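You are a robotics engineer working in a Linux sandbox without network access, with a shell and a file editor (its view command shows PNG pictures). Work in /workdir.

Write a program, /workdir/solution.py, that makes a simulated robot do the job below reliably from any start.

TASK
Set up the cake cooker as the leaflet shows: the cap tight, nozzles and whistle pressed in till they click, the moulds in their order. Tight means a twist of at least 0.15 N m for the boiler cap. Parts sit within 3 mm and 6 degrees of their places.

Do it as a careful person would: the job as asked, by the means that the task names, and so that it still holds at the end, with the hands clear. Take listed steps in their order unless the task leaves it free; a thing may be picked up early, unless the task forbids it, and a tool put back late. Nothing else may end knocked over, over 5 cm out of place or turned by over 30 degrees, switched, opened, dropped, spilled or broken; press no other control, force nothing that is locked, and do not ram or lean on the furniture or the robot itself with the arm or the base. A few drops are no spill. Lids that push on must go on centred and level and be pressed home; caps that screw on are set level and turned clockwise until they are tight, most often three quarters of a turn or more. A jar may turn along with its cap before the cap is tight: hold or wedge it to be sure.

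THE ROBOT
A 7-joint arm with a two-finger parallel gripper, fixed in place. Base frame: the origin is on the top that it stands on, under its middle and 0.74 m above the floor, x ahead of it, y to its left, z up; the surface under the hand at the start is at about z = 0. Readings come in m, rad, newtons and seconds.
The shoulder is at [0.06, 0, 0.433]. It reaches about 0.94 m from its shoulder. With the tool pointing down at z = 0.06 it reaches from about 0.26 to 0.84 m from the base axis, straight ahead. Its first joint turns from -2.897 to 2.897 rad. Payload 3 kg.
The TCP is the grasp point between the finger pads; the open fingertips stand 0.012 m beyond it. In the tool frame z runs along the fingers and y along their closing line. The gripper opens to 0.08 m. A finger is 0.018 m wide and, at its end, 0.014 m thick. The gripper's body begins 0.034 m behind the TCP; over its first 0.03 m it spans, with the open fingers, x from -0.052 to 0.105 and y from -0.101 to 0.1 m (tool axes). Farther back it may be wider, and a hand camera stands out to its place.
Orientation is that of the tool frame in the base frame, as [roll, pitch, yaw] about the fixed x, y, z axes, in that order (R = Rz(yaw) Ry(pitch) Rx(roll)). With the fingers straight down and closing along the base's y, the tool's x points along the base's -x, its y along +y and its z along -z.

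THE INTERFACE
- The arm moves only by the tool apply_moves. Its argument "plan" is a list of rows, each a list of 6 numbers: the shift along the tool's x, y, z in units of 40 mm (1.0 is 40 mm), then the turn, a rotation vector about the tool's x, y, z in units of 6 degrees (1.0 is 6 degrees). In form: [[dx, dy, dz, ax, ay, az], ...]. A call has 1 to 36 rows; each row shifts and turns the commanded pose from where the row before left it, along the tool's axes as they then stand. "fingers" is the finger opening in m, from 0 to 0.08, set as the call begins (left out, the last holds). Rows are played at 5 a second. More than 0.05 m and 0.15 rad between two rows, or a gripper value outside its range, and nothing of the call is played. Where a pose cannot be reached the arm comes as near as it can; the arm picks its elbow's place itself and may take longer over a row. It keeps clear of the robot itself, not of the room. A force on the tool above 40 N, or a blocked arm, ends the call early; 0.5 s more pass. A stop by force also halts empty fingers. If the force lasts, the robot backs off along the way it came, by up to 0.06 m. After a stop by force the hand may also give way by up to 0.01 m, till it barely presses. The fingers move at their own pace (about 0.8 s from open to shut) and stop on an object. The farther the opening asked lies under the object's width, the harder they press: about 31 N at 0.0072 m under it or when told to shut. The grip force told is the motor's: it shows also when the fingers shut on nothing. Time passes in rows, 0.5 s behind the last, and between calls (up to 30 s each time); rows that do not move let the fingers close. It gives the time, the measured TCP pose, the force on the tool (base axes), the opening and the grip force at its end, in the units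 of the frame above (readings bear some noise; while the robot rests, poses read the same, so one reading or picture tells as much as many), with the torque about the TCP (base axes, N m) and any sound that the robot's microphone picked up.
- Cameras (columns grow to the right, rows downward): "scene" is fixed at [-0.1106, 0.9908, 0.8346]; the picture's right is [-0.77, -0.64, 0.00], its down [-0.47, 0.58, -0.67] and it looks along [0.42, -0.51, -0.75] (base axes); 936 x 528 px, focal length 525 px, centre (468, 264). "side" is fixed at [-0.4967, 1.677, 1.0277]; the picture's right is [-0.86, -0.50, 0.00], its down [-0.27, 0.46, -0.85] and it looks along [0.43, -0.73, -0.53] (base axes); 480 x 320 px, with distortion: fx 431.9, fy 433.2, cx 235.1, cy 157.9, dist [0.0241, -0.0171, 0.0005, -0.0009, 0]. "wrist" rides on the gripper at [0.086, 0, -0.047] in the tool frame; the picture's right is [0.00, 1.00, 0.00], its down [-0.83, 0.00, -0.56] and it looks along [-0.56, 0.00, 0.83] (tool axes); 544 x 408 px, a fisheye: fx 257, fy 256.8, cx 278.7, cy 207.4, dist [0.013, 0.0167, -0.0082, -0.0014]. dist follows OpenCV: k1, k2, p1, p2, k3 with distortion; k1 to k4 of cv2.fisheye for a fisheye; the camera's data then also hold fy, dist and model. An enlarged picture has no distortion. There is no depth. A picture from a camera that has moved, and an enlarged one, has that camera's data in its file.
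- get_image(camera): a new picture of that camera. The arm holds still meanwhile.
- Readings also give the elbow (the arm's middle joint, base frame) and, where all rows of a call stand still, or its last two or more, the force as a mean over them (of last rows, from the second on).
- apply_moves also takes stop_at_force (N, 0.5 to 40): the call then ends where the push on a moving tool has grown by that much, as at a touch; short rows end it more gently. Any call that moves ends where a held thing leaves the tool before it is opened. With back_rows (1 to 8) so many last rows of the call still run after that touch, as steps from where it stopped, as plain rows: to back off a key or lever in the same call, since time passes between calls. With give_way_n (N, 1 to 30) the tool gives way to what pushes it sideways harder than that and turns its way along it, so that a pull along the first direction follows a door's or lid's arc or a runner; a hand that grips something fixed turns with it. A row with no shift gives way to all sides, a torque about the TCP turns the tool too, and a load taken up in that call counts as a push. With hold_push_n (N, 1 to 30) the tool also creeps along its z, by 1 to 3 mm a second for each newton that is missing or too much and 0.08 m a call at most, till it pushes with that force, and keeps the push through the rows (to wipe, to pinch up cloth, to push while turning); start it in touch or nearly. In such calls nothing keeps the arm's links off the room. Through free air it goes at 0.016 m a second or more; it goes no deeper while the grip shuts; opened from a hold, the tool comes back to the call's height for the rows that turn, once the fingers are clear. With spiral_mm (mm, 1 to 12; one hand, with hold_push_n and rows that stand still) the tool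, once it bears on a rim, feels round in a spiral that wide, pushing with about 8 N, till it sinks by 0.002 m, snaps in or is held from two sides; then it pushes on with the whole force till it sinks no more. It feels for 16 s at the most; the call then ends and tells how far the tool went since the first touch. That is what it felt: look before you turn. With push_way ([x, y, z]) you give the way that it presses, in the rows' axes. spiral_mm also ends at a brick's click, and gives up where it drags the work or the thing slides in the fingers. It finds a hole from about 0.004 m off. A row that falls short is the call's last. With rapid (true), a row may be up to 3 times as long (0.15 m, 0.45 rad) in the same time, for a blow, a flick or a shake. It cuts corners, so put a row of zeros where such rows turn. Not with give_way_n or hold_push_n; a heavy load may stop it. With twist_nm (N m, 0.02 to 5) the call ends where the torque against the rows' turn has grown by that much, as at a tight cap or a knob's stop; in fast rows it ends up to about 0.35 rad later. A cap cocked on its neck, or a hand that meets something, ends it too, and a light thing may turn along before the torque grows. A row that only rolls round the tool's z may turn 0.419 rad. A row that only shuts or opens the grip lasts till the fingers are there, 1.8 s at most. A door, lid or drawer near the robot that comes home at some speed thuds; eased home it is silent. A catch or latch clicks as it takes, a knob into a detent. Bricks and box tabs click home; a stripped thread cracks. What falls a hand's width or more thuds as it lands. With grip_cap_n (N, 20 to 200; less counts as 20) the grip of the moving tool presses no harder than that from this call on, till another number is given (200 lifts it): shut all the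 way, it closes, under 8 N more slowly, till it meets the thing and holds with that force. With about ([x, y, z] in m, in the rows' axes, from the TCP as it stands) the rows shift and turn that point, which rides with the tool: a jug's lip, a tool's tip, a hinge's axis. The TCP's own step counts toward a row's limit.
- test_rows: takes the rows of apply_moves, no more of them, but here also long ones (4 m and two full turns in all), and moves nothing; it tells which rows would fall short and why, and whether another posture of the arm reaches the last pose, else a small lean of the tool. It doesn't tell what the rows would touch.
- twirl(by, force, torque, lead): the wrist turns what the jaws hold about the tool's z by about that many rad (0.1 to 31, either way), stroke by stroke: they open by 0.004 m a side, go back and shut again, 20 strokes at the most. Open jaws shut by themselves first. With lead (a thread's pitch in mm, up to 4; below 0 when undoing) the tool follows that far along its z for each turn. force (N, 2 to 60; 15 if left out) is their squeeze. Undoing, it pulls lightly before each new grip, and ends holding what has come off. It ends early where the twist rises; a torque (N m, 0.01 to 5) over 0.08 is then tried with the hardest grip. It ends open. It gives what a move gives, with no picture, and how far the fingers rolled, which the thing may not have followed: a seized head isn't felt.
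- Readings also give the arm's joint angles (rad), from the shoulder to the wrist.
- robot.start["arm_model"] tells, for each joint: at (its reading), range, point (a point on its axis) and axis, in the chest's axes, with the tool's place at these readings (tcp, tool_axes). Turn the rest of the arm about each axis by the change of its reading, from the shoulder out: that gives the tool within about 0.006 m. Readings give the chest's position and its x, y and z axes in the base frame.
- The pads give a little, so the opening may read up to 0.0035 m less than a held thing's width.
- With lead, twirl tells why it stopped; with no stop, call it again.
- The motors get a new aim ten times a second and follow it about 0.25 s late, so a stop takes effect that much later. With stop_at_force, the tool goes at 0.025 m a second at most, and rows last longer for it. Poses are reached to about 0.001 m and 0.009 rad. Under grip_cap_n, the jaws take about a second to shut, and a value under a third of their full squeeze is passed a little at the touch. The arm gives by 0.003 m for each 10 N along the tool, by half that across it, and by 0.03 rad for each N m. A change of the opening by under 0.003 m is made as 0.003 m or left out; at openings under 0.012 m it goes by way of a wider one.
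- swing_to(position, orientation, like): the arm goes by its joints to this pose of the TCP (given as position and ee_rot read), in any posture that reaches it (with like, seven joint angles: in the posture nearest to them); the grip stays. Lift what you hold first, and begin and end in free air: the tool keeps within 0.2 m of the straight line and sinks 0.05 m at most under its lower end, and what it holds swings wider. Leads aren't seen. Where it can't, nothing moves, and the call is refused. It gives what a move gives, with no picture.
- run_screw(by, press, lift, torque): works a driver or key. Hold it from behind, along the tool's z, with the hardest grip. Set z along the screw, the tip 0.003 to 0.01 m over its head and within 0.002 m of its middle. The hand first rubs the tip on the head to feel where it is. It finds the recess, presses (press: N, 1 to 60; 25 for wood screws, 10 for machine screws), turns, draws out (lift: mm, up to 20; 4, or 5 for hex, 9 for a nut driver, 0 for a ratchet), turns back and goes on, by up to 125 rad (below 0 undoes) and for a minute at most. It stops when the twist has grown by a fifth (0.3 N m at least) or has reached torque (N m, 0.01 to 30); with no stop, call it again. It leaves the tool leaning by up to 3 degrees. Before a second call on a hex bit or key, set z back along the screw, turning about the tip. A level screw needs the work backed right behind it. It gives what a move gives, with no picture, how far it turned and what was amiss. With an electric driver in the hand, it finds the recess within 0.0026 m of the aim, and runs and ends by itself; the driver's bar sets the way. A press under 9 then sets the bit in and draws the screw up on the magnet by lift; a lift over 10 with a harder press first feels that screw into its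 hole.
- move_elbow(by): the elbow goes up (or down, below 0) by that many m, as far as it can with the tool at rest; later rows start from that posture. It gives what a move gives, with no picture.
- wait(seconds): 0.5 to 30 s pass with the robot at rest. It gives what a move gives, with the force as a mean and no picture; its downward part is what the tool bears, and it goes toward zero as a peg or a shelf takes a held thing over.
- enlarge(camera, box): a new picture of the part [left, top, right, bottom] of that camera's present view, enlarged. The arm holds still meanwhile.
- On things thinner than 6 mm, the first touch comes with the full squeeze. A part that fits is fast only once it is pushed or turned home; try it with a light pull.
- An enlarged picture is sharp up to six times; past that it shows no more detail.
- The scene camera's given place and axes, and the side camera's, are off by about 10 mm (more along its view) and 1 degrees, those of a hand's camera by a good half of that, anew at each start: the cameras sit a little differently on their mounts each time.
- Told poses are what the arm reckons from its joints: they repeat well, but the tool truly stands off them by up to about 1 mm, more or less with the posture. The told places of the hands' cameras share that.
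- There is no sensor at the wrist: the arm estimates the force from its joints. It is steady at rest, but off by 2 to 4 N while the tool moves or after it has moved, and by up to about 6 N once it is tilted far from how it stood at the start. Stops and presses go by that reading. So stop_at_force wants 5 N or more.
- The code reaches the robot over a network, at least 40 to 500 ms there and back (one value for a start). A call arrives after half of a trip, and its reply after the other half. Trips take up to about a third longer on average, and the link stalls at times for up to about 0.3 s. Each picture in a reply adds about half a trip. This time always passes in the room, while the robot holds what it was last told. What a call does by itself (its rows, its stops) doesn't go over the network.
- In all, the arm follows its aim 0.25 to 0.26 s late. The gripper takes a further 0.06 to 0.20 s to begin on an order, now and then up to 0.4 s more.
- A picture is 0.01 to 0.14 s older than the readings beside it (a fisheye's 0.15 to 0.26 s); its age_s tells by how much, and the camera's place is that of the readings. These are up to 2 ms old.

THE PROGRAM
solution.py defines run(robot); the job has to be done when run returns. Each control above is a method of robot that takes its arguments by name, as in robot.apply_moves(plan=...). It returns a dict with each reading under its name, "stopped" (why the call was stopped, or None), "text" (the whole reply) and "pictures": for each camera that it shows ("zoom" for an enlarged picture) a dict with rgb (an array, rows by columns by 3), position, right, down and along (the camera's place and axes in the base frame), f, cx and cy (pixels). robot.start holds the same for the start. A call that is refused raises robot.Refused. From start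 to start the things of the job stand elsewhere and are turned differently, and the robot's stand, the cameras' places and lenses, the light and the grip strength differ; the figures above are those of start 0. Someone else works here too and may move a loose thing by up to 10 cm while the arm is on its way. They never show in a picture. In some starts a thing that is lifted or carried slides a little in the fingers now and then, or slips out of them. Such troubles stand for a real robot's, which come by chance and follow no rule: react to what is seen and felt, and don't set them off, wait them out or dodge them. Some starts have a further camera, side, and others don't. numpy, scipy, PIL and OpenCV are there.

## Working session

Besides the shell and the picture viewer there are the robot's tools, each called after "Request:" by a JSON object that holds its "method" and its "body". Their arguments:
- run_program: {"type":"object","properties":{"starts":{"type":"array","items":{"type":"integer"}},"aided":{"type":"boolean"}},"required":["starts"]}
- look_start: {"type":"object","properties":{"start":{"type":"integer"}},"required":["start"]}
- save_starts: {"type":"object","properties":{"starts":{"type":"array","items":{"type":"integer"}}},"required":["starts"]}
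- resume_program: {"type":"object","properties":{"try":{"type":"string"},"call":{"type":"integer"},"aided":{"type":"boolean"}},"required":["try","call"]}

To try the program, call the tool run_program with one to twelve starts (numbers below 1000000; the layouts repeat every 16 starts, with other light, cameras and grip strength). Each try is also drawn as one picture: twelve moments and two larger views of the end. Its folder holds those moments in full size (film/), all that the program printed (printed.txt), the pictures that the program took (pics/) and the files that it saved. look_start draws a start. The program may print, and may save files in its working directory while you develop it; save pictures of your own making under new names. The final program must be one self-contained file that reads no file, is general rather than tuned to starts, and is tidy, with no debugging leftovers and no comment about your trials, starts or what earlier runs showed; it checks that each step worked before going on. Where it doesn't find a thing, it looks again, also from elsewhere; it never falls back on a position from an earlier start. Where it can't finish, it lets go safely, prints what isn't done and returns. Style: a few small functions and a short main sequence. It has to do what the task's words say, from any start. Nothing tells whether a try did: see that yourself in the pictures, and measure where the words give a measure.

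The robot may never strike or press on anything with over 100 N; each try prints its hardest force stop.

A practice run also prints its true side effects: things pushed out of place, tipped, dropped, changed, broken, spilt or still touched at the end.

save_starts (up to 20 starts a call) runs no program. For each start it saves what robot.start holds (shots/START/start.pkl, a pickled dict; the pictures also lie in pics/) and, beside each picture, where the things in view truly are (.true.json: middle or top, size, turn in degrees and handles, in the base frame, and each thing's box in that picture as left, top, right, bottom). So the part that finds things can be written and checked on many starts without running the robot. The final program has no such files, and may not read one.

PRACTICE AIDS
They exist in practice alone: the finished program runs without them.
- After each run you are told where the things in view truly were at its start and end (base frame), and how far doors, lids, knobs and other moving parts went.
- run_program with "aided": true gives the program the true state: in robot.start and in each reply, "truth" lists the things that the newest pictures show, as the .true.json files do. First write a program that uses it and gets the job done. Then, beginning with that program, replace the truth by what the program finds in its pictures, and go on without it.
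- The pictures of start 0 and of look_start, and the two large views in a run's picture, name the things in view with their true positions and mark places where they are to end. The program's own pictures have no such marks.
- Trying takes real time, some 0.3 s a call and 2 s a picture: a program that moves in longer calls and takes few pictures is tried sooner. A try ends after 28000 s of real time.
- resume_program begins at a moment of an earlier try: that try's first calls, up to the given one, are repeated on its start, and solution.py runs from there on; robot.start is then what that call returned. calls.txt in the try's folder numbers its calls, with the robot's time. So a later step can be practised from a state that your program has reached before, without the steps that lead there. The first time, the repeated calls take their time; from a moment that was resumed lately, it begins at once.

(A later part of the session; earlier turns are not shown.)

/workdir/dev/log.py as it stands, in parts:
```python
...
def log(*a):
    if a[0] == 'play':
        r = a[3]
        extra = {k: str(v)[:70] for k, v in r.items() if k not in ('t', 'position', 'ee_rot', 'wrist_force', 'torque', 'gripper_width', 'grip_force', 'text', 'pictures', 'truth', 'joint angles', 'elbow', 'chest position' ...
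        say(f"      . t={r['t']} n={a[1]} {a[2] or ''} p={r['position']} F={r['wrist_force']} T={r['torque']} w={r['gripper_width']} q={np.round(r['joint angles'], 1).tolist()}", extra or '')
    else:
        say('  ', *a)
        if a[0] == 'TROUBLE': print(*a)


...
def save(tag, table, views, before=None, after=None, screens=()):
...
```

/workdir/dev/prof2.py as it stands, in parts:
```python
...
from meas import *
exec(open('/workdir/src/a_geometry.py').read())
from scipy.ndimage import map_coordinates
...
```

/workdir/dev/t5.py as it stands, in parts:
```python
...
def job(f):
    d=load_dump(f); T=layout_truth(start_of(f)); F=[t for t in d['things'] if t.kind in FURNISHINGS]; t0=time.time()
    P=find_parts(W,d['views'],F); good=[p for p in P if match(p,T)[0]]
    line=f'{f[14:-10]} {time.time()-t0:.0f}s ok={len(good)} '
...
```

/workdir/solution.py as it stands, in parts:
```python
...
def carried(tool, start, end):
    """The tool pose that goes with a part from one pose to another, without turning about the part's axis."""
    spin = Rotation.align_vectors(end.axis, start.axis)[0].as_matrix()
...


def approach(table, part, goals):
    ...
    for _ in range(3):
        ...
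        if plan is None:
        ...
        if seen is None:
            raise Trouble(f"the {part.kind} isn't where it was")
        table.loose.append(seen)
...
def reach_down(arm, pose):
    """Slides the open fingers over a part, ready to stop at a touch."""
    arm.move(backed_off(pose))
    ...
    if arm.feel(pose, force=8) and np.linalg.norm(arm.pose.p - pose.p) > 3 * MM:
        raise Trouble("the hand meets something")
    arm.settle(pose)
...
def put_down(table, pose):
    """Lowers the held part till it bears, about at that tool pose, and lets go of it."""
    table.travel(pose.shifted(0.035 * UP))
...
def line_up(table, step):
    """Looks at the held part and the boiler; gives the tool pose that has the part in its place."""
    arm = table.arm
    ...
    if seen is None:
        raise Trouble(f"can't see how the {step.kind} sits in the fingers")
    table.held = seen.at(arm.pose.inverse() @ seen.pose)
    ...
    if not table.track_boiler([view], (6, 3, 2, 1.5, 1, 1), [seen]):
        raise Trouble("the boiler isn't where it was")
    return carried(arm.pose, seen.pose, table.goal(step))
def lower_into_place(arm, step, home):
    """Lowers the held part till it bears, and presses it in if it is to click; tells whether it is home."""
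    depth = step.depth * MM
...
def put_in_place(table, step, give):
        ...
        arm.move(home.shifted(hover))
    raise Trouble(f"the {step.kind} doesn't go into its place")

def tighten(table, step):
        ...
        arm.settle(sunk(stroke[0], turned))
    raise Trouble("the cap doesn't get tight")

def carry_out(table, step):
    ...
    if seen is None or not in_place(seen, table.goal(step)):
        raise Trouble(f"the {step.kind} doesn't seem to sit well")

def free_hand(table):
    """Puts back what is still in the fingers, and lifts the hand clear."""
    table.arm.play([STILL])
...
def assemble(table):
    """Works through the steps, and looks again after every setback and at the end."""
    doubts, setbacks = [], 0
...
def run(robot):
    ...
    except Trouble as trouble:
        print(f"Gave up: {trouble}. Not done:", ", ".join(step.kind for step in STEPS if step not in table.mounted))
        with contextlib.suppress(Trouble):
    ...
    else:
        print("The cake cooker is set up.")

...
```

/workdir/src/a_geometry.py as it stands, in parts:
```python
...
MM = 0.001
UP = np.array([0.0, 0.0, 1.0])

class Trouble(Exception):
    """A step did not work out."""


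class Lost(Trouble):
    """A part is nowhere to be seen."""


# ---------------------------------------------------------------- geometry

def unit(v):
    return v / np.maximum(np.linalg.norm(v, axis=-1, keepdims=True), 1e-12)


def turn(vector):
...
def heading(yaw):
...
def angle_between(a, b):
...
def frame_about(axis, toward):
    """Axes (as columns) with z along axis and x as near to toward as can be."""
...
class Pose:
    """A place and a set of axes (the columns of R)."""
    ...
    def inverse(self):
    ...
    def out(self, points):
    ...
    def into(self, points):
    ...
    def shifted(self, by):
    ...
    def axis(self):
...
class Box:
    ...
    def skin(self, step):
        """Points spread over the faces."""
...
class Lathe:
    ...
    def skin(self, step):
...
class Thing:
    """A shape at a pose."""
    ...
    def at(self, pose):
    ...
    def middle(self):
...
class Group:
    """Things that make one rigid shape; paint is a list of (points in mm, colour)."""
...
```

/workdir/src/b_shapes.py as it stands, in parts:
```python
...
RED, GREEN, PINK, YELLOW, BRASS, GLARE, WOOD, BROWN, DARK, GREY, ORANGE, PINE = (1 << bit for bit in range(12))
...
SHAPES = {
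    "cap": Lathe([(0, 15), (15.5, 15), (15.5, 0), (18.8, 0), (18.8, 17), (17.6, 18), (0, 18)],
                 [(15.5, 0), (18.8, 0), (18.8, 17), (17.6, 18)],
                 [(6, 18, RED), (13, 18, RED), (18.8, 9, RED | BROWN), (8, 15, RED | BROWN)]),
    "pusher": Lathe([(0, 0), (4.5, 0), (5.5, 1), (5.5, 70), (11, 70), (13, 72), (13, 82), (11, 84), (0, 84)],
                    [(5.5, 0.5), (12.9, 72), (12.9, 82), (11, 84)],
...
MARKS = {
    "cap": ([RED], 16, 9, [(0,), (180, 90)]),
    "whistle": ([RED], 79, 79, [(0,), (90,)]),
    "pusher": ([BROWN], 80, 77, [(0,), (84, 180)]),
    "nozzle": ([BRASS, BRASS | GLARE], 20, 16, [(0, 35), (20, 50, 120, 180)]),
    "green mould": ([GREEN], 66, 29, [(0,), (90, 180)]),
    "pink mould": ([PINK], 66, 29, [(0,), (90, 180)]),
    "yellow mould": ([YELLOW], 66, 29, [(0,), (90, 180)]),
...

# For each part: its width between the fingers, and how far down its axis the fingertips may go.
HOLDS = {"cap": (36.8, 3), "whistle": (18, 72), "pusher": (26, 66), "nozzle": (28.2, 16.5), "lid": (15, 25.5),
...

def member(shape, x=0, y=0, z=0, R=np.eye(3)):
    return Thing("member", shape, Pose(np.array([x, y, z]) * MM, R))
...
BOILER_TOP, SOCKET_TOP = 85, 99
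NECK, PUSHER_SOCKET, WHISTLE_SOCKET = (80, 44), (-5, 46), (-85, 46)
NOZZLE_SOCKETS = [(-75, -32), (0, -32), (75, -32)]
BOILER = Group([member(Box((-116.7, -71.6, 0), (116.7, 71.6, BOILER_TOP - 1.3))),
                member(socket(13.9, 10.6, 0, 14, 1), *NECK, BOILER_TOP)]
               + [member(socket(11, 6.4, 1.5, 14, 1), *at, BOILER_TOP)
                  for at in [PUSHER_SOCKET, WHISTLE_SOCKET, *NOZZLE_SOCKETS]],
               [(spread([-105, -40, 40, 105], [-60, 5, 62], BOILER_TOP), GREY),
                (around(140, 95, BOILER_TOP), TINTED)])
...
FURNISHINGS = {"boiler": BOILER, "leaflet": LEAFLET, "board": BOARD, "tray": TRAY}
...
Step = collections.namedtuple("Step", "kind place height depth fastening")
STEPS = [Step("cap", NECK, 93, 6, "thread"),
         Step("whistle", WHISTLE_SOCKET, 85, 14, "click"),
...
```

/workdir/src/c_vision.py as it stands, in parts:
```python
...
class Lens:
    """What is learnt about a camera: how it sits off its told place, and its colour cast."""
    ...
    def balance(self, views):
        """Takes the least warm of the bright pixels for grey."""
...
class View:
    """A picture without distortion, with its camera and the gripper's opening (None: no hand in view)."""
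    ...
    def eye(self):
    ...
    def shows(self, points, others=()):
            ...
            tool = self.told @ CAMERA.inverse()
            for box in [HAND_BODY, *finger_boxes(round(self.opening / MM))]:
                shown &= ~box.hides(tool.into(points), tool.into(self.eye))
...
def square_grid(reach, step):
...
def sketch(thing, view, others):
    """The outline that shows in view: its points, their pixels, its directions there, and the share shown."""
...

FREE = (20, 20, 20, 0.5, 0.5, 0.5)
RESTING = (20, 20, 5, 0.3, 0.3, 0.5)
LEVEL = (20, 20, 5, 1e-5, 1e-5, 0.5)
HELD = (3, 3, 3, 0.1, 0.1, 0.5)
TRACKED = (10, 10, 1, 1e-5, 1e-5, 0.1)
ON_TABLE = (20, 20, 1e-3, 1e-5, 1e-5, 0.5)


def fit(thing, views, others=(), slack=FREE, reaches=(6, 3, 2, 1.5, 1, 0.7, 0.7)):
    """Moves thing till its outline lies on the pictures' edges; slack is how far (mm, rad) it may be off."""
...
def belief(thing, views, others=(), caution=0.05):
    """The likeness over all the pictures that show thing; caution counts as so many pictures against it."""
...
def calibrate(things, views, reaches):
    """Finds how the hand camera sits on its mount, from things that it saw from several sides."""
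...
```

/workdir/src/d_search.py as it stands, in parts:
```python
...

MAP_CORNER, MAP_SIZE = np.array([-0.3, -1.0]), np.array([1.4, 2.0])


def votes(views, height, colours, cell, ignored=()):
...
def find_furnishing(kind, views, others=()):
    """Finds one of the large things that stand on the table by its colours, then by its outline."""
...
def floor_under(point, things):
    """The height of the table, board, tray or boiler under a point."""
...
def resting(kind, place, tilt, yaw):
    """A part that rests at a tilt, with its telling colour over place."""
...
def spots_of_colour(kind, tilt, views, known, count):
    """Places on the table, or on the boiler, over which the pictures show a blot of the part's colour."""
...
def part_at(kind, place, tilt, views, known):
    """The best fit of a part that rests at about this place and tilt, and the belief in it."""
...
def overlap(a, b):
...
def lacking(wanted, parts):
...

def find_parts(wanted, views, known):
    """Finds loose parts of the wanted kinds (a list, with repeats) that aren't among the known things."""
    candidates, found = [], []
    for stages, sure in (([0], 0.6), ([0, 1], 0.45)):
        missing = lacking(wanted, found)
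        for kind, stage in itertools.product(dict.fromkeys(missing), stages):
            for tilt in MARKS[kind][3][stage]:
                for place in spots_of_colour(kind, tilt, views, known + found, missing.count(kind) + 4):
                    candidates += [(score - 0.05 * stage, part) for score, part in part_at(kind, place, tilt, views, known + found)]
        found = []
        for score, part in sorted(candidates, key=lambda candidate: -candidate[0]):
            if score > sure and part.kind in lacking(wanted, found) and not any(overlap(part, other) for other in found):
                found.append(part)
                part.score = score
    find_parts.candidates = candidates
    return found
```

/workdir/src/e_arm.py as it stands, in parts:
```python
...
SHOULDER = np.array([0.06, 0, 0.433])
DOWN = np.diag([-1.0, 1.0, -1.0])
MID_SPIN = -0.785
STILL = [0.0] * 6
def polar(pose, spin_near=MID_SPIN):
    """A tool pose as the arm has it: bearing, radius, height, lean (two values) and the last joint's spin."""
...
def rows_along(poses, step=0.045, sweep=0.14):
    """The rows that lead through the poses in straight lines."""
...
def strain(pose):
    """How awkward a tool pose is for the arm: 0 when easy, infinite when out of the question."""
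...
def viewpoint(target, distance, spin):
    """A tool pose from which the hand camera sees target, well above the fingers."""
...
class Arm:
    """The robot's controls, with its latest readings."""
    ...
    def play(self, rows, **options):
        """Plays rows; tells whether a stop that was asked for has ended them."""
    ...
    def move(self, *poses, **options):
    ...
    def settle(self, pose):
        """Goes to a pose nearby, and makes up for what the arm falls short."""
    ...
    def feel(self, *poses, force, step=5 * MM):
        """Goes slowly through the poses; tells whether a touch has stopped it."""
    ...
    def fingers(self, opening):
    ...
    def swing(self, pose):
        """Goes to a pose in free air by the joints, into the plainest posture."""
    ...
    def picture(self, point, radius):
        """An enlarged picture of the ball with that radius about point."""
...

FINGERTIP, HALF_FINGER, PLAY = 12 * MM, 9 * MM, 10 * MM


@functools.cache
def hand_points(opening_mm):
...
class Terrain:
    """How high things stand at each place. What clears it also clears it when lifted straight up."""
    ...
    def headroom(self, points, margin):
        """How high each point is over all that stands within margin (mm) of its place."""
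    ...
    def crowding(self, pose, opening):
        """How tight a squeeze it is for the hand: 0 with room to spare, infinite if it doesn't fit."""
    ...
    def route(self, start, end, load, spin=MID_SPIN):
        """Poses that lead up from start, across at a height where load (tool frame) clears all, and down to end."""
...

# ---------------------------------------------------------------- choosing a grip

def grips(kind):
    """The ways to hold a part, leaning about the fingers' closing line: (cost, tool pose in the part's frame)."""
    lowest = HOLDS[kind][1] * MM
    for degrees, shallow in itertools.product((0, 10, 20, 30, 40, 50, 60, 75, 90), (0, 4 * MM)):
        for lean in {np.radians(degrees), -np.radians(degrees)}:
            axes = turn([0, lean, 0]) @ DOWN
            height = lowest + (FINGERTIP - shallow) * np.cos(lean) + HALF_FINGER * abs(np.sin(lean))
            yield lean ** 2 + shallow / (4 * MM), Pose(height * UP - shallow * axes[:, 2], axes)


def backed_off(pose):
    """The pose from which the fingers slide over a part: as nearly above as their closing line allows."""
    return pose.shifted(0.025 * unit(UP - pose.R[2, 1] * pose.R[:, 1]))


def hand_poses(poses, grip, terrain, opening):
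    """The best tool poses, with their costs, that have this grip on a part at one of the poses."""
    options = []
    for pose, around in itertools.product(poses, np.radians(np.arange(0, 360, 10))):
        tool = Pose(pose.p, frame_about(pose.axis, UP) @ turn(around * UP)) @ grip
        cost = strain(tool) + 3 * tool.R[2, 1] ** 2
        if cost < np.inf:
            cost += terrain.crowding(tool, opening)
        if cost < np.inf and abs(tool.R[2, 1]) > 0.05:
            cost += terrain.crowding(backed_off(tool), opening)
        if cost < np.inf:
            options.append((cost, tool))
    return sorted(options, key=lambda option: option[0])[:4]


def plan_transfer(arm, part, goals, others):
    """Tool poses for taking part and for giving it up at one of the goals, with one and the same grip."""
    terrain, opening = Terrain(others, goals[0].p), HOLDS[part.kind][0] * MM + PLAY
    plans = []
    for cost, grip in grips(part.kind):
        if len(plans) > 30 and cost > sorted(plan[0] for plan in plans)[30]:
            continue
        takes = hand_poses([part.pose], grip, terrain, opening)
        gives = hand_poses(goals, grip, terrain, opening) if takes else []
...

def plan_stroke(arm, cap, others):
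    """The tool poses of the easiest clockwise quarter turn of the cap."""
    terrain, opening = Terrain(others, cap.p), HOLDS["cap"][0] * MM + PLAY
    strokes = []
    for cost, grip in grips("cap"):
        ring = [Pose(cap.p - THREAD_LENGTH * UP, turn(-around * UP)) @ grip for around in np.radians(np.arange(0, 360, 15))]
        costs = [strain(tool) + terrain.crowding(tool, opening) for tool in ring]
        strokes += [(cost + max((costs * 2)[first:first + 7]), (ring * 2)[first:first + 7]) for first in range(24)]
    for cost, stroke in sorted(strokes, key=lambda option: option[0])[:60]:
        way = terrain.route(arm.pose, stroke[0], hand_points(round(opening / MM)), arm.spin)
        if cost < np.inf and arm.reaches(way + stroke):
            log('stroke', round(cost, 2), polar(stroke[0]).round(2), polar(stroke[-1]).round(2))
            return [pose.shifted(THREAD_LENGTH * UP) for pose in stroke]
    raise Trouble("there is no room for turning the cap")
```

```bash
cd /workdir && python3 - <<'EOF'
s=open('src/a_geometry.py').read()
a=s.index('class Trouble'); b=s.index('# ---------------------------------------------------------------- geometry')
s=s[:a]+'''class Trouble(Exception):
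    """A step did not work out; place is where to look for the reason, if that is not under the hand."""

    def __init__(self, message, place=None):
        super().__init__(message)
        self.place = place


class Lost(Trouble):
    """A part is nowhere to be seen."""


'''+s[b:]
open('src/a_geometry.py','w').write(s)

s=open('src/b_shapes.py').read()
a=s.index('# For each part: its width between'); b=s.index('def member(')
s=s[:a]+'''MOULDS = ["green mould", "pink mould", "yellow mould"]

# For each part: its width between the fingers, and how far down its axis the fingertips may go.
HOLDS = {"cap": (36.8, 3), "whistle": (18, 72), "pusher": (26, 66), "nozzle": (28.2, 16.5), "lid": (15, 25.5),
         **dict.fromkeys(MOULDS, (40, 44))}

# For turning a part over: its width, the height at which it has that, and the tilts to set it down at, best first.
WAISTS = {"cap": (36.8, 9, (0, 25, 90, 100)), "whistle": (18, 55, (90,)), "pusher": (11, 30, (84,)),
          "nozzle": (43.4, 13.5, (35, 55, 120)), "lid": (47.6, 7, (0, 20, 40, 128)),
          **dict.fromkeys(MOULDS, (40, 34, (0, 90)))}


'''+s[b:]
a=s.index('STEPS = ['); b=s.index('HAND_BODY')
s=s[:a]+'''CAP = Step("cap", NECK, 93, 6, "thread")
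STEPS = [CAP,
         Step("whistle", WHISTLE_SOCKET, 85, 14, "click"),
         Step("pusher", PUSHER_SOCKET, 85, 14, None),
         *(Step("nozzle", place, 87, 12, "click") for place in NOZZLE_SOCKETS),
         *(Step(kind, place, 102, 15, None) for kind, place in zip(MOULDS, NOZZLE_SOCKETS)),
         *(Step("lid", place, 157, 13, None) for place in NOZZLE_SOCKETS)]
THREAD_PITCH, THREAD_LENGTH, TIGHT_TWIST = 3 * MM, 6 * MM, 0.25

# The hand and the wrist, in the tool's frame.
'''+s[b:]
s=s.replace('''    "green mould": ([GREEN], 66, 29, [(0,), (90, 180)]),
''','''    "green mould": ([GREEN], 66, 29, [(0,), (90, 180)]),
''')
open('src/b_shapes.py','w').write(s)

s=open('src/c_vision.py').read()
s=s.replace('FREE = (20, 20, 20, 0.5, 0.5, 0.5)\n','').replace('TRACKED = (10, 10, 1, 1e-5, 1e-5, 0.1)\n','').replace('def fit(thing, views, others=(), slack=FREE, reaches','def fit(thing, views, others, slack, reaches')
open('src/c_vision.py','w').write(s)

s=open('src/d_search.py').read()
a=s.index('def find_parts')
s=s[:a]+'''def find_parts(wanted, views, known):
    """The likeliest loose parts of the wanted kinds (a list, with repeats), as (belief, part), the best first."""
    candidates, found = [], []
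    for stages, least in (([0], SURE), ([0, 1], 0.3)):
        settled = [part for _, part in found]
        missing = lacking(wanted, settled)
        for kind, stage in itertools.product(dict.fromkeys(missing), stages):
            for tilt in MARKS[kind][3][stage]:
                for place in spots_of_colour(kind, tilt, views, known + settled, missing.count(kind) + 4):
                    fits = part_at(kind, place, tilt, views, known + settled)
                    candidates += [(score - 0.04 * stage, part) for score, part in fits]
        found = []
        for score, part in sorted(candidates, key=lambda candidate: -candidate[0]):
            chosen = [other for _, other in found]
            if score > least and part.kind in lacking(wanted, chosen) and not any(overlap(part, c) for c in chosen):
                found.append((score, part))
    find_parts.candidates = candidates
    return found
'''
s=s.replace('''np.array([1.4, 2.0])
''','''np.array([1.4, 2.0])
SURE = 0.58
''')
open('src/d_search.py','w').write(s)

s=open('src/e_arm.py').read()
a=s.index('# ---------------------------------------------------------------- choosing a grip'); b=s.index('def plan_stroke')
s=s[:a]+'''# ---------------------------------------------------------------- choosing a grip

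# The tool poses for taking a part and giving it up, its width between the fingers, and whether it is only set aside.
Plan = collections.namedtuple("Plan", "take give width aside")


def grips(kind):
    """The ways to hold a part by its top, leaning about the closing line: (cost, tool pose in the part's frame)."""
    lowest = HOLDS[kind][1] * MM
    for degrees, shallow in itertools.product((0, 10, 20, 30, 40, 50, 60, 75, 90), (0, 4 * MM)):
        for lean in {np.radians(degrees), -np.radians(degrees)}:
            axes = turn([0, lean, 0]) @ DOWN
            height = lowest + (FINGERTIP - shallow) * np.cos(lean) + HALF_FINGER * abs(np.sin(lean))
            yield lean ** 2 + shallow / (4 * MM), Pose(height * UP - shallow * axes[:, 2], axes)


def waist_grips(kind):
    """The ways to hold a part by its waist, from any side."""
    width, height, _ = WAISTS[kind]
    for shallow, lean in itertools.product((0, 4 * MM, 7 * MM), np.radians(np.arange(-180, 180, 7.5))):
        axes = turn([0, lean, 0]) @ DOWN
        grip = Pose(height * MM * UP - shallow * axes[:, 2], axes)
        if SHAPES[kind].distance(grip.out(hand_points(round(width + 3)))).min() > 0:
            yield shallow / (4 * MM), grip


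def backed_off(pose):
    """The pose from which the fingers slide over a part: as nearly above as their closing line allows."""
    return pose.shifted(0.025 * unit(UP - pose.R[2, 1] * pose.R[:, 1]))


def hand_poses(poses, grip, terrain, opening):
    """The best tool poses, with their costs, that have this grip on a part at one of the poses."""
    options = []
    for pose, around in itertools.product(poses, AROUND):
        tool = Pose(pose.p, frame_about(pose.axis, UP) @ around) @ grip
        askew = abs(tool.R[2, 1])
        cost = strain(tool) + 3 * askew ** 2 if askew < 0.8 and tool.axis[2] < -0.4 else np.inf
        if cost < np.inf:
            cost += terrain.crowding(tool, opening)
        if cost < np.inf and askew > 0.05:
            cost += terrain.crowding(backed_off(tool), opening)
        if cost < np.inf:
            options.append((cost, tool))
    return sorted(options, key=lambda option: option[0])[:4]


def plan_transfer(arm, part, goals, others, aside=False):
    """The easiest way to bring part to one of the goals with one and the same grip; None if there is none."""
    width = (WAISTS if aside else HOLDS)[part.kind][0] * MM
    terrain, plans = Terrain(others, None if aside else goals[0].p), []
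    for cost, grip in (waist_grips if aside else grips)(part.kind):
        if len(plans) > 30 and cost > sorted(plan[0] for plan in plans)[30]:
            continue
        takes = hand_poses([part.pose], grip, terrain, width + PLAY)
        gives = hand_poses(goals, grip, terrain, width + PLAY) if takes else []
        plans += [(cost + a + b + 0.05 * abs(polar(take)[5] - polar(give)[5]), take, give)
                  for (a, take), (b, give) in itertools.product(takes, gives)]
    hand = hand_points(round((width + PLAY) / MM))

    @functools.cache
    def way_to(take):
        way = terrain.route(arm.pose, take, hand, arm.spin)
        return way if arm.reaches(way) else None

    for cost, take, give in sorted(plans, key=lambda plan: plan[0])[:80]:
        load = np.vstack([hand, take.into(part.skin(7 * MM))])
        if way_to(take) and arm.reaches(way_to(take) + terrain.route(take, give.shifted(0.03 * UP), load) + [give]):
            log('plan', part.kind, aside, round(cost, 2), polar(take).round(2), polar(give).round(2), 'best', round(min(p[0] for p in plans), 2))
            return Plan(take, give, width, aside)
    return None


def roomy_places(things):
    """The two places on the tray and the board that are farthest from everything and handy for the arm."""
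    grid = np.pad(square_grid(0.08, 0.02), ((0, 0), (0, 1)))
    places = np.vstack([thing.pose.out(grid + thing.shape.members[0].shape.high * UP)
                        for thing in things if thing.kind in ("board", "tray")])
    skins = np.vstack([thing.skin(0.01) for thing in things])
    raised = skins[skins[:, 2] > 12 * MM]
    room = np.linalg.norm(places[:, None, :2] - raised[:, :2], axis=-1).min(1).clip(0, 0.1)
    merit = room - 0.2 * np.abs(np.linalg.norm((places - SHOULDER)[:, :2], axis=1) - 0.5)
    best = places[np.argmax(merit)]
    return best, places[np.argmax(merit - (np.linalg.norm(places - best, axis=1) < 0.1))]


def plan_aside(arm, part, others):
    """A way to set part down where there is room, and as nearly upright as can be; None if there is none."""
    places = roomy_places(others)
    for tilt in [tilt for tilt in WAISTS[part.kind][2] if tilt < part.tilt + 36]:
        rests = [resting(part.kind, place, tilt, yaw) for place in places for yaw in np.arange(8 if tilt else 1) * np.pi / 4]
        plan = plan_transfer(arm, part, [rest.pose.shifted(3 * MM * UP) for rest in rests], others, aside=True)
        if plan:
            return plan
    return None


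'''+s[b:]
s=s.replace('''FINGERTIP, HALF_FINGER, PLAY = 12 * MM, 9 * MM, 10 * MM
''','''FINGERTIP, HALF_FINGER, PLAY = 12 * MM, 9 * MM, 10 * MM
AROUND = turn(np.radians(np.arange(0, 360, 10))[:, None] * UP)
''')
open('src/e_arm.py','w').write(s)
EOF
cat > src/f_table.py <<'EOF'


# ---------------------------------------------------------------- keeping track of the table

class Table:
    """What is known of the things on the table, and the looking that keeps it up to date."""

    def __init__(self, arm):
        self.arm, self.lens = arm, Lens()
        self.furnishings, self.loose, self.hints = {}, [], []
        self.mounted, self.fastened, self.cap_turns = {}, set(), 0.0
        self.held = self.taken_from = self.plan = None

    @property
    def boiler(self):
        """The boiler together with the parts that are on it."""
        return Thing("boiler", Group(BOILER.members + list(self.mounted.values()), BOILER.paint),
                     self.furnishings["boiler"].pose)

    def things(self, but=None):
        fixed = [self.boiler if kind == "boiler" else thing for kind, thing in self.furnishings.items() if kind != but]
        return fixed + [part for part in self.loose if part is not but]

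    def screens(self, but=None):
        """The things that may hide others."""
        return [thing for thing in self.things(but) if thing.kind not in ("board", "tray")]

    def missing(self):
        return lacking([step.kind for step in STEPS if step not in self.mounted], self.loose)

    def undone(self):
        return [step for step in STEPS if step not in (self.fastened if step.fastening else self.mounted)]

    def goal(self, step):
        return Pose(self.furnishings["boiler"].pose.out(np.r_[step.place, step.height] * MM), np.eye(3))

    def mount(self, step, pose):
        self.mounted[step] = Thing(step.kind, SHAPES[step.kind], self.furnishings["boiler"].pose.inverse() @ pose)

    def look(self, point, radius):
        return View(self.arm.picture(point, radius), self.lens, self.arm.opening)

    def way_to(self, pose):
        load = hand_points(round(self.arm.opening / MM))
        if self.held:
            load = np.vstack([load, self.held.skin(7 * MM)])
        return Terrain(self.things()).route(self.arm.pose, pose, load, self.arm.spin)

    def travel(self, pose):
        way = self.way_to(pose)
        for leg in (way[:1], way[1:-1], way[-1:]):
            if np.linalg.norm(leg[-1].p - self.arm.pose.p) > 2 * MM or len(leg) > 1:
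                self.arm.move(*leg)

    def views_of(self, target, distance, spins):
        """Pictures of the place about target, from those of several sides that the arm reaches."""
        views, terrain = [], Terrain(self.things())
        for spin in sorted(spins, reverse=bool(self.arm.spin > MID_SPIN)):
            pose = viewpoint(target, distance, spin)
            pose = pose.shifted(max(0.03 - terrain.headroom(pose.out(hand_points(80)), 24).min(), 0) * UP)
            if self.arm.reaches(self.way_to(pose)):
                self.travel(pose)
                views.append(self.look(target, 0.6 * distance))
        return views

    def sweep(self, radius, bearings):
        """Pictures from high up, which need no knowledge of the table."""
        views = []
        self.arm.move(self.arm.pose.shifted(max(0.4 - self.arm.pose.p[2], 0) * UP), fingers=0.08)
        for bearing in bearings:
            target = SHOULDER * [1, 1, 0] + radius * heading(bearing)
            self.arm.swing(viewpoint(target, 0.52, 30))
            self.arm.play([STILL])
            views.append(self.look(target + 0.05 * heading(bearing), 0.35))
        return views

    def find_again(self, kind, views):
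        screens = self.screens(kind)
        thing = find_furnishing(kind, views, screens)
        log(kind, thing.pose.p.round(4), np.degrees(np.arctan2(thing.pose.R[1, 0], thing.pose.R[0, 0])).round(1), round(belief(thing, views, screens, 0.3), 2))
        if belief(thing, views, screens, 0.3) > (0.45 if kind == "leaflet" else 0.3):
            self.furnishings[kind] = thing

    def first_look(self):
        """Finds the large things, learns how the camera sits, and then finds the parts."""
        views = []
        for radius, bearings in SWEEPS:
            views += self.sweep(radius, bearings)
            self.lens.balance(views)
            for reaches in ((25, 15, 8, 4, 3, 2), (8, 4, 2, 1.5)):
                calibrate([find_furnishing("boiler", views)], views, reaches)
            for kind in FURNISHINGS:
                self.find_again(kind, views)
            if len(self.furnishings) == len(FURNISHINGS):
                break
        else:
            raise Lost(f"can't find the {lacking(list(FURNISHINGS), self.furnishings.values())[0]}")
        for kind, distance, spins in (("tray", 0.33, (-170, -20)), ("board", 0.32, (-170, -50, 70)),
                                      ("boiler", 0.26, (-170, -80, 10, 90))):
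            views += self.views_of(self.furnishings[kind].middle * [1, 1, 1.5], distance, spins)
        boiler, board = calibrate([self.furnishings["boiler"], self.furnishings["board"]], views, (5, 3, 2, 1.5, 1, 1))
        self.furnishings.update(boiler=boiler, board=board)
        for kind in ("leaflet", "tray"):
            self.furnishings[kind] = fit(self.furnishings[kind], views, self.screens(kind), ON_TABLE, (8, 4, 2))
        log('lens', (self.lens.offset.p / MM).round(1), np.degrees(Rotation.from_matrix(self.lens.offset.R).as_rotvec()).round(2), boiler.pose.p.round(4))
        self.take_stock(views)

    def take_stock(self, views, aim=None):
        """Forgets the parts that the pictures don't bear out, and looks in them for those that are missing.

        A doubtful find counts only where the pictures were aimed; elsewhere it is a hint where to look next.
        """
        save('stock', self, views)
        gone = [part for part in self.loose if refuted(part, views, self.screens(part))]
        for part in gone: log('refuted', part.kind, part.middle.round(3))
        self.loose, self.hints = [part for part in self.loose if part not in gone], []
        for score, part in find_parts(self.missing(), views, self.things()):
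            aimed_at = aim is not None and np.linalg.norm((part.middle - aim)[:2]) < 0.05
            log('found', part.kind, part.middle.round(4), round(part.tilt), round(score, 2), aimed_at)
            if score > (0.42 if aimed_at else SURE):
                self.loose.append(part)
            else:
                self.hints.append(part.middle)
        self.hints += [part.middle for part in gone]
        if self.missing(): log('LACKING', self.missing())

    def look_about(self, place):
        """Looks at a place from several sides, and brings all that is known of it up to date."""
        log('look about', place.round(3))
        self.arm.fingers(0.08)
        aim = place * [1, 1, 0] + (floor_under(place, self.things()) + 0.02) * UP
        views = self.views_of(aim, 0.28, (-170, -50, 70))
        if not views:
            return
        if exposure(self.boiler, views, self.screens("boiler")) > 1.2:
            self.track_boiler(views, (10, 5, 3, 2, 1))
        for kind, thing in self.furnishings.items():
            if refuted(self.boiler if kind == "boiler" else thing, views, self.screens(kind), 0.25):
                self.find_again(kind, views)
        for step in [step for step in self.mounted if step not in self.fastened]:
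            if not (step is CAP and self.cap_turns):
                self.verify(step, views)
        self.take_stock(views, aim)

    def search(self):
        """Looks from place to place till no part is missing, or no place is left to look at."""
        sweeps, visited = list(SWEEPS), []
        spare = [self.furnishings[kind].middle for kind in ("boiler", "board", "tray")]
        while self.missing():
            hints = [hint for hint in self.hints if all(np.linalg.norm(hint - other) > 0.04 for other in visited)]
            if hints and len(visited) < 8:
                visited.append(hints[0])
                self.look_about(hints[0])
            elif sweeps and (len(sweeps) == len(SWEEPS) or not spare):
                self.take_stock(self.sweep(*sweeps.pop(0)))
            elif spare:
                self.look_about(spare.pop(0))
            else:
                return

    def verify(self, step, views):
        """Takes a part off the list of mounted ones if the pictures show that it isn't in its place."""
        kept = self.mounted.pop(step)
        part, screens = kept.at(self.goal(step)), self.screens()
        seen = fit(part, views, screens, HELD, (4, 2, 1.5, 1, 1))
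        log('verify', step.kind, ((seen.pose.p - part.pose.p) / MM).round(1), round(seen.tilt, 1), round(belief(seen, views, screens), 2), round(exposure(part, views, screens), 2))
        if belief(seen, views, screens) > 0.5 and exposure(part, views, screens) > 0.5 and not in_place(seen, part.pose):
            self.loose.append(seen)
        elif not refuted(seen, views, screens):
            self.mounted[step] = kept

    def track_boiler(self, views, reaches, held=()):
        """Brings the boiler's place up to date; tells whether it is still about where it was."""
        screens = self.screens("boiler") + list(held)
        boiler = fit(self.boiler, views, screens, ON_TABLE, reaches)
        log('boiler', ((boiler.pose.p - self.boiler.pose.p) / MM).round(2), round(belief(boiler, views, screens, 0.01), 2))
        if belief(boiler, views, screens, 0.01) < 0.28:
            return False
        self.furnishings["boiler"] = self.furnishings["boiler"].at(boiler.pose)
        return True

    def examine(self, part, screens, slack):
        """The part as a close picture shows it, or None if it isn't about there."""
        view = self.look(part.middle, part.shape.reach + 0.025)
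        seen = fit(part, [view], screens, slack)
        if belief(seen, [view], screens) < 0.5:
            wide = fit(part, [view], screens, slack, (15, 6, 3, 2, 1.5, 1, 0.7))
            seen = max(seen, wide, key=lambda thing: belief(thing, [view], screens))
        save('examine', self, [view], part, seen, screens)
        log('examine', part.kind, ((seen.middle - part.middle) / MM).round(2), 'tilt', round(part.tilt, 1), round(seen.tilt, 1), 'belief', round(belief(seen, [view], screens), 2))
        return seen if belief(seen, [view], screens) > 0.35 else None


SWEEPS = [(0.44, np.linspace(1.4, -1.2, 6)), (0.56, np.linspace(-1.8, 1.8, 8))]


def exposure(thing, views, screens):
    """In how many whole pictures thing shows, all told."""
    return sum(sketch(thing, view, screens)[3] ** 2 for view in views)


def refuted(thing, views, screens, least=0.35):
    return (exposure(thing, views, screens) > 0.6
            and belief(fit(thing, views, screens, LEVEL, (3, 2)), views, screens) < least)


def in_place(part, goal):
    return np.linalg.norm(part.pose.p - goal.p) < 3 * MM and part.tilt < 5
EOF
cat > src/g_task.py <<'EOF'


# ---------------------------------------------------------------- handling the parts

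def carried(tool, start, end):
    """The tool pose that goes with a part from one pose to another, without turning about the part's axis."""
    spin = Rotation.align_vectors(end.axis, start.axis)[0].as_matrix()
    return Pose(end.p + spin @ (tool.p - start.p), spin @ tool.R)


def choose(table, step):
    """A part to take, and the plan for it: into its place if that can be, else aside, else another out of its way."""
    arm, goals = table.arm, [table.goal(step)]
    parts = sorted((part for part in table.loose if part.kind == step.kind),
                   key=lambda part: np.linalg.norm(part.middle - goals[0].p))
    for part in parts:
        if plan := plan_transfer(arm, part, goals, table.things(part)):
            return part, plan
    for part in parts:
        if plan := plan_aside(arm, part, table.things(part)):
            return part, plan
    for other in sorted(table.loose, key=lambda other: np.linalg.norm(other.middle - parts[0].middle))[1:3]:
        if plan := plan_aside(arm, other, table.things(other)):
            return other, plan
    table.loose.remove(parts[0])
    raise Trouble(f"no grip on the {step.kind} fits", parts[0].middle)


def approach(table, step):
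    """Brings the open hand over a part and looks at it closely; gives the part and the plan for it."""
    for _ in range(3):
        part, plan = choose(table, step)
        table.arm.fingers(plan.width + PLAY)
        table.travel(backed_off(plan.take).shifted(0.04 * UP))
        seen = table.examine(part, table.screens(part), RESTING if 5 < part.tilt < 175 else LEVEL)
        table.loose.remove(part)
        if seen is None:
            break
        table.loose.append(seen)
        if np.linalg.norm(seen.middle - part.middle) < 4 * MM and angle_between(seen.pose.axis, part.pose.axis) < 6:
            return seen, plan._replace(take=carried(plan.take, part.pose, seen.pose))
    raise Trouble(f"the {part.kind} isn't where it was", part.middle)


def check_grip(arm, width):
    if not -4 * MM < arm.opening - width < 2.5 * MM:
        raise Trouble("the part isn't in the fingers as it should be")


def reach_down(arm, pose):
    """Slides the open fingers over a part, ready to stop at a touch."""
    arm.move(backed_off(pose))
    arm.settle(backed_off(pose))
    if arm.feel(pose, force=8) and np.linalg.norm(arm.pose.p - pose.p) > 3 * MM:
        raise Trouble("the hand meets something")
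    arm.settle(pose)


def pick_up(table, part, plan):
    arm = table.arm
    reach_down(arm, plan.take)
    arm.fingers(0)
    table.loose.remove(part)
    check_grip(arm, plan.width)
    table.held, table.taken_from, table.plan = part.at(arm.pose.inverse() @ part.pose), part.pose, plan
    arm.play(rows_along([arm.pose, arm.pose.shifted(0.03 * UP)], 0.01))
    check_grip(arm, plan.width)


def let_go(table):
    arm = table.arm
    arm.fingers(arm.opening + PLAY)
    table.held = None
    arm.move(backed_off(arm.pose), backed_off(arm.pose).shifted(0.035 * UP))


def put_down(table, pose):
    """Lowers the held part till it bears, about at that tool pose, and lets go of it."""
    table.travel(pose.shifted(0.035 * UP))
    table.arm.feel(pose.shifted(-6 * MM * UP), force=6, step=3 * MM)
    let_go(table)


def line_up(table, step):
    """Looks at the held part and the boiler; gives the tool pose that has the part in its place."""
    arm, give = table.arm, table.plan.give
    check_grip(arm, table.plan.width)
    seen = table.examine(table.held.at(arm.pose @ table.held.pose), [], HELD)
    if seen is None:
        raise Trouble(f"can't see how the {step.kind} sits in the fingers")
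    table.held = seen.at(arm.pose.inverse() @ seen.pose)
    view = table.look(table.furnishings["boiler"].pose.out(np.r_[step.place, SOCKET_TOP] * MM), 0.1)
    save('boiler', table, [view], table.boiler, table.boiler, [seen])
    if not table.track_boiler([view], (6, 3, 2, 1.5, 1, 1), [seen]):
        raise Trouble("the boiler isn't where it was", table.boiler.middle)
    goal = table.goal(step)
    home = carried(arm.pose, seen.pose, goal)
    if np.linalg.norm(home.p - give.p) > 5 * MM or angle_between(home.axis, give.axis) > 5:
        if Terrain(table.things(), goal.p).crowding(home, arm.opening) == np.inf:
            raise Trouble(f"the {step.kind} has slid too far in the fingers")
    return home


def lower_into_place(arm, step, home):
    """Lowers the held part till it bears, and presses it in if it is to click; tells whether it is home."""
    depth = step.depth * MM
    arm.settle(home.shifted((depth + 4 * MM) * UP))
    arm.sounds = ""
    bears = arm.feel(home.shifted(-6 * MM * UP), force=7, step=2 * MM)
    log('lowered', bears, ((arm.pose.p - home.p) / MM).round(1))
    if step.fastening != "click":
        return bears and arm.pose.p[2] - home.p[2] < 3.5 * MM
    for force in (25, 33):
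        if not arm.sounds and arm.pose.p[2] - home.p[2] < depth + 2 * MM:
            arm.feel(Pose(np.r_[arm.pose.p[:2], home.p[2] - 0.012], home.R), force=force, step=1.5 * MM)
            log('pressed', ((arm.pose.p - home.p) / MM).round(1), arm.sounds)
    return bool(arm.sounds) and arm.pose.p[2] - home.p[2] < 3.5 * MM


def put_in_place(table, step):
    """Sets the held part into its place, lets go, and looks whether it sits well."""
    arm, hover, part = table.arm, (step.depth + 16) * MM * UP, table.held
    table.travel(table.plan.give.shifted(hover + 0.025 * UP))
    for _ in range(7):
        home = line_up(table, step)
        if np.linalg.norm(home.p + hover - arm.pose.p) < 5 * MM and lower_into_place(arm, step, home):
            break
        arm.move(home.shifted(hover))
    else:
        raise Trouble(f"the {step.kind} doesn't go into its place")
    let_go(table)
    seen = table.examine(part.at(table.goal(step)), table.screens(), HELD)
    table.mount(step, table.goal(step))
    if step.fastening == "click":
        table.fastened.add(step)
    if seen is None or not in_place(seen, table.goal(step)):
        raise Trouble(f"the {step.kind} doesn't seem to sit well")


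def turn_cap(table, stroke, gently):
    """Grips the cap, turns it through the poses and lets it go again.

    Gives the twist that fell away as the fingers opened, and whether a rising twist has cut the turn short.
    """
    arm, width = table.arm, HOLDS["cap"][0] * MM
    arm.fingers(0)
    check_grip(arm, width)
    start = arm.pose
    if gently:
        stopped = arm.play(rows_along([start, *stroke], sweep=0.03) + [STILL] * 4)
    else:
        stopped = arm.play(rows_along([start, *stroke], sweep=0.1), twist_nm=TIGHT_TWIST)
    twist = arm.reply["torque"][2]
    table.cap_turns += Rotation.from_matrix(start.R.T @ arm.pose.R).magnitude() / (2 * np.pi)
    arm.fingers(width + PLAY)
    log('stroke', gently, stopped, round(table.cap_turns, 2), round(twist - arm.reply["torque"][2], 2), arm.reply['grip_force'], arm.sounds)
    return twist - arm.reply["torque"][2], stopped


def tighten(table):
    """Turns the cap down by quarter turns; where it resists, goes on by a few degrees and measures the twist."""
    arm, ring = table.arm, plan_stroke(table.arm, table.goal(CAP), table.things())

    def sunk(pose, further=0.0):
        return pose.shifted(-min((table.cap_turns + further) * THREAD_PITCH, THREAD_LENGTH) * UP)

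    arm.fingers(HOLDS["cap"][0] * MM + PLAY)
    table.travel(backed_off(ring[0]))
    reach_down(arm, sunk(ring[0]))
    resists = False
    for _ in range(20):
        if resists:
            twists = (turn_cap(table, [sunk(pose)], gently=True)[0] for pose in ring[1:5])
            if any(twist > TIGHT_TWIST for twist in twists):
                table.mount(CAP, sunk(table.goal(CAP)))
                table.fastened.add(CAP)
                return let_go(table)
        stroke = [sunk(pose, i * STROKE_STEP / 360) for i, pose in enumerate(ring[1:], 1)]
        resists = not resists and (turn_cap(table, stroke, gently=False)[1] or table.cap_turns > 2.2)
        reached = np.argmin([angle_between(pose.R[:, 1], arm.pose.R[:, 1]) for pose in ring])
        arm.move(*[sunk(pose) for pose in ring[reached::-1]])
        arm.settle(sunk(ring[0]))
    raise Trouble("the cap doesn't get tight")


def carry_out(table, step):
    if step is CAP and step in table.mounted:
        return tighten(table)
    if step.kind in table.missing() and not any(part.kind == step.kind for part in table.loose):
        raise Lost(f"can't find a {step.kind}")
    part, plan = approach(table, step)
    pick_up(table, part, plan)
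    if plan.aside:
        put_down(table, plan.give)
        raise Trouble(f"the {part.kind} had to be set aside first")
    put_in_place(table, step)


def free_hand(table):
    """Puts back what is still in the fingers, and lifts the hand clear."""
    arm = table.arm
    arm.play([STILL] * 2)
    if table.held and arm.opening > 5 * MM:
        put_down(table, carried(table.plan.take, table.plan.take @ table.held.pose, table.taken_from))
    elif table.held or arm.pose.p[2] < 0.25:
        let_go(table)


def assemble(table):
    """Works through the steps, and looks again after every setback and at the end."""
    doubt, setbacks = None, 0
    table.search()
    while doubt is not None or table.undone():
        try:
            if doubt is not None:
                free_hand(table)
                table.look_about(doubt)
                table.search()
                doubt = None
            else:
                log('STEP', table.undone()[0].kind, 't', table.arm.reply['t'], 'cpu', round(time.process_time()))
                carry_out(table, table.undone()[0])
                doubt = None if table.undone() else table.boiler.middle
        except Trouble as trouble:
            log('TROUBLE', trouble, table.arm.pose.p.round(3), 't', table.arm.reply['t'])
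            setbacks += 1
            if setbacks > 25 or isinstance(trouble, Lost):
                raise
            doubt = table.arm.pose.p if trouble.place is None else trouble.place


def run(robot):
    table = Table(Arm(robot))
    try:
        table.first_look()
        assemble(table)
    except Trouble as trouble:
        print(f"Gave up: {trouble}. Not done:", ", ".join(step.kind for step in table.undone()))
        with contextlib.suppress(Trouble):
            free_hand(table)
    else:
        print("The cake cooker is set up.")
EOF
python3 - <<'EOF'
s=open('/workdir/src/e_arm.py').read()
a=s.index('def plan_stroke')
s=s[:a]+'''def plan_stroke(arm, cap, others):
    """The tool poses of the easiest clockwise quarter turn of the cap."""
    terrain, opening = Terrain(others, cap.p), HOLDS["cap"][0] * MM + PLAY
    strokes, count = [], 90 // STROKE_STEP + 1
    for cost, grip in grips("cap"):
        ring = [Pose(cap.p - THREAD_LENGTH * UP, around) @ grip for around in AROUND[::-1]]
        costs = [strain(tool) + terrain.crowding(tool, opening) for tool in ring]
        strokes += [(cost + max((costs * 2)[first:first + count]), (ring * 2)[first:first + count])
                    for first in range(len(ring))]
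    for cost, stroke in sorted(strokes, key=lambda option: option[0])[:90]:
        way = terrain.route(arm.pose, stroke[0], hand_points(round(opening / MM)), arm.spin)
        if cost < np.inf and arm.reaches(way + stroke):
            log('stroke', round(cost, 2), polar(stroke[0]).round(2), polar(stroke[-1]).round(2))
            return [pose.shifted(THREAD_LENGTH * UP) for pose in stroke]
    raise Trouble("there is no room for turning the cap")
'''
s=s.replace('AROUND = turn(np.radians(np.arange(0, 360, 10))[:, None] * UP)','STROKE_STEP = 10\nAROUND = turn(np.radians(np.arange(0, 360, STROKE_STEP))[:, None] * UP)')
open('/workdir/src/e_arm.py','w').write(s)
s=open('/workdir/dev/t5.py').read()
s=s.replace("P=find_parts(W,d['views'],F);","R=find_parts(W,d['views'],F); P=[p for _,p in R]; [setattr(p,'score',s) for s,p in R];")
open('/workdir/dev/t5.py','w').write(s)
EOF
sh dev/build.sh; OMP_NUM_THREADS=1 python3 dev/t5.py '016*/d001*' '015_start41/d001*' '014_start2/d001*' | cut -c1-150
```

```text
016_start48/d001 5s ok=12 cap0.74 yel0.75 noz0.77 | | false noz0.62 t0 d7 noz0.37 t34 d3
016_start49/d001 5s ok=12 noz0.66 noz0.73 pin0.74 | | false noz0.39 t35 d3 noz0.37 t36 d3
016_start50/d001 10s ok=12 noz0.58 noz0.68 cap0.76 | | false noz0.39 t0 d3 noz0.28 t180 d570
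016_start51/d001 5s ok=12 pin0.68 noz0.70 lid0.71 | | false pus0.65 t0 d9 noz0.33 t34 d2
016_start55/d001 12s ok=12 pus0.51 noz0.54 whi0.63 | | false noz0.37 t29 d2 noz0.37 t30 d2
016_start59/d001 6s ok=12 pin0.61 noz0.65 cap0.67 | | false noz0.34 t30 d2 noz0.30 t34 d8
016_start60/d001 5s ok=12 noz0.61 pin0.74 noz0.77 | | false cap0.40 t0 d1032 noz0.35 t31 d1
016_start62/d001 5s ok=12 noz0.65 whi0.76 gre0.78 | | false noz0.40 t33 d2 noz0.39 t32 d2
015_start41/d001 7s ok=12 pus0.63 pin0.71 whi0.76 | | false noz0.58 t0 d7 noz0.36 t32 d2
014_start2/d001 12s ok=12 noz0.55 cap0.71 pus0.73 | | false noz0.38 t0 d4 noz0.34 t35 d1
```

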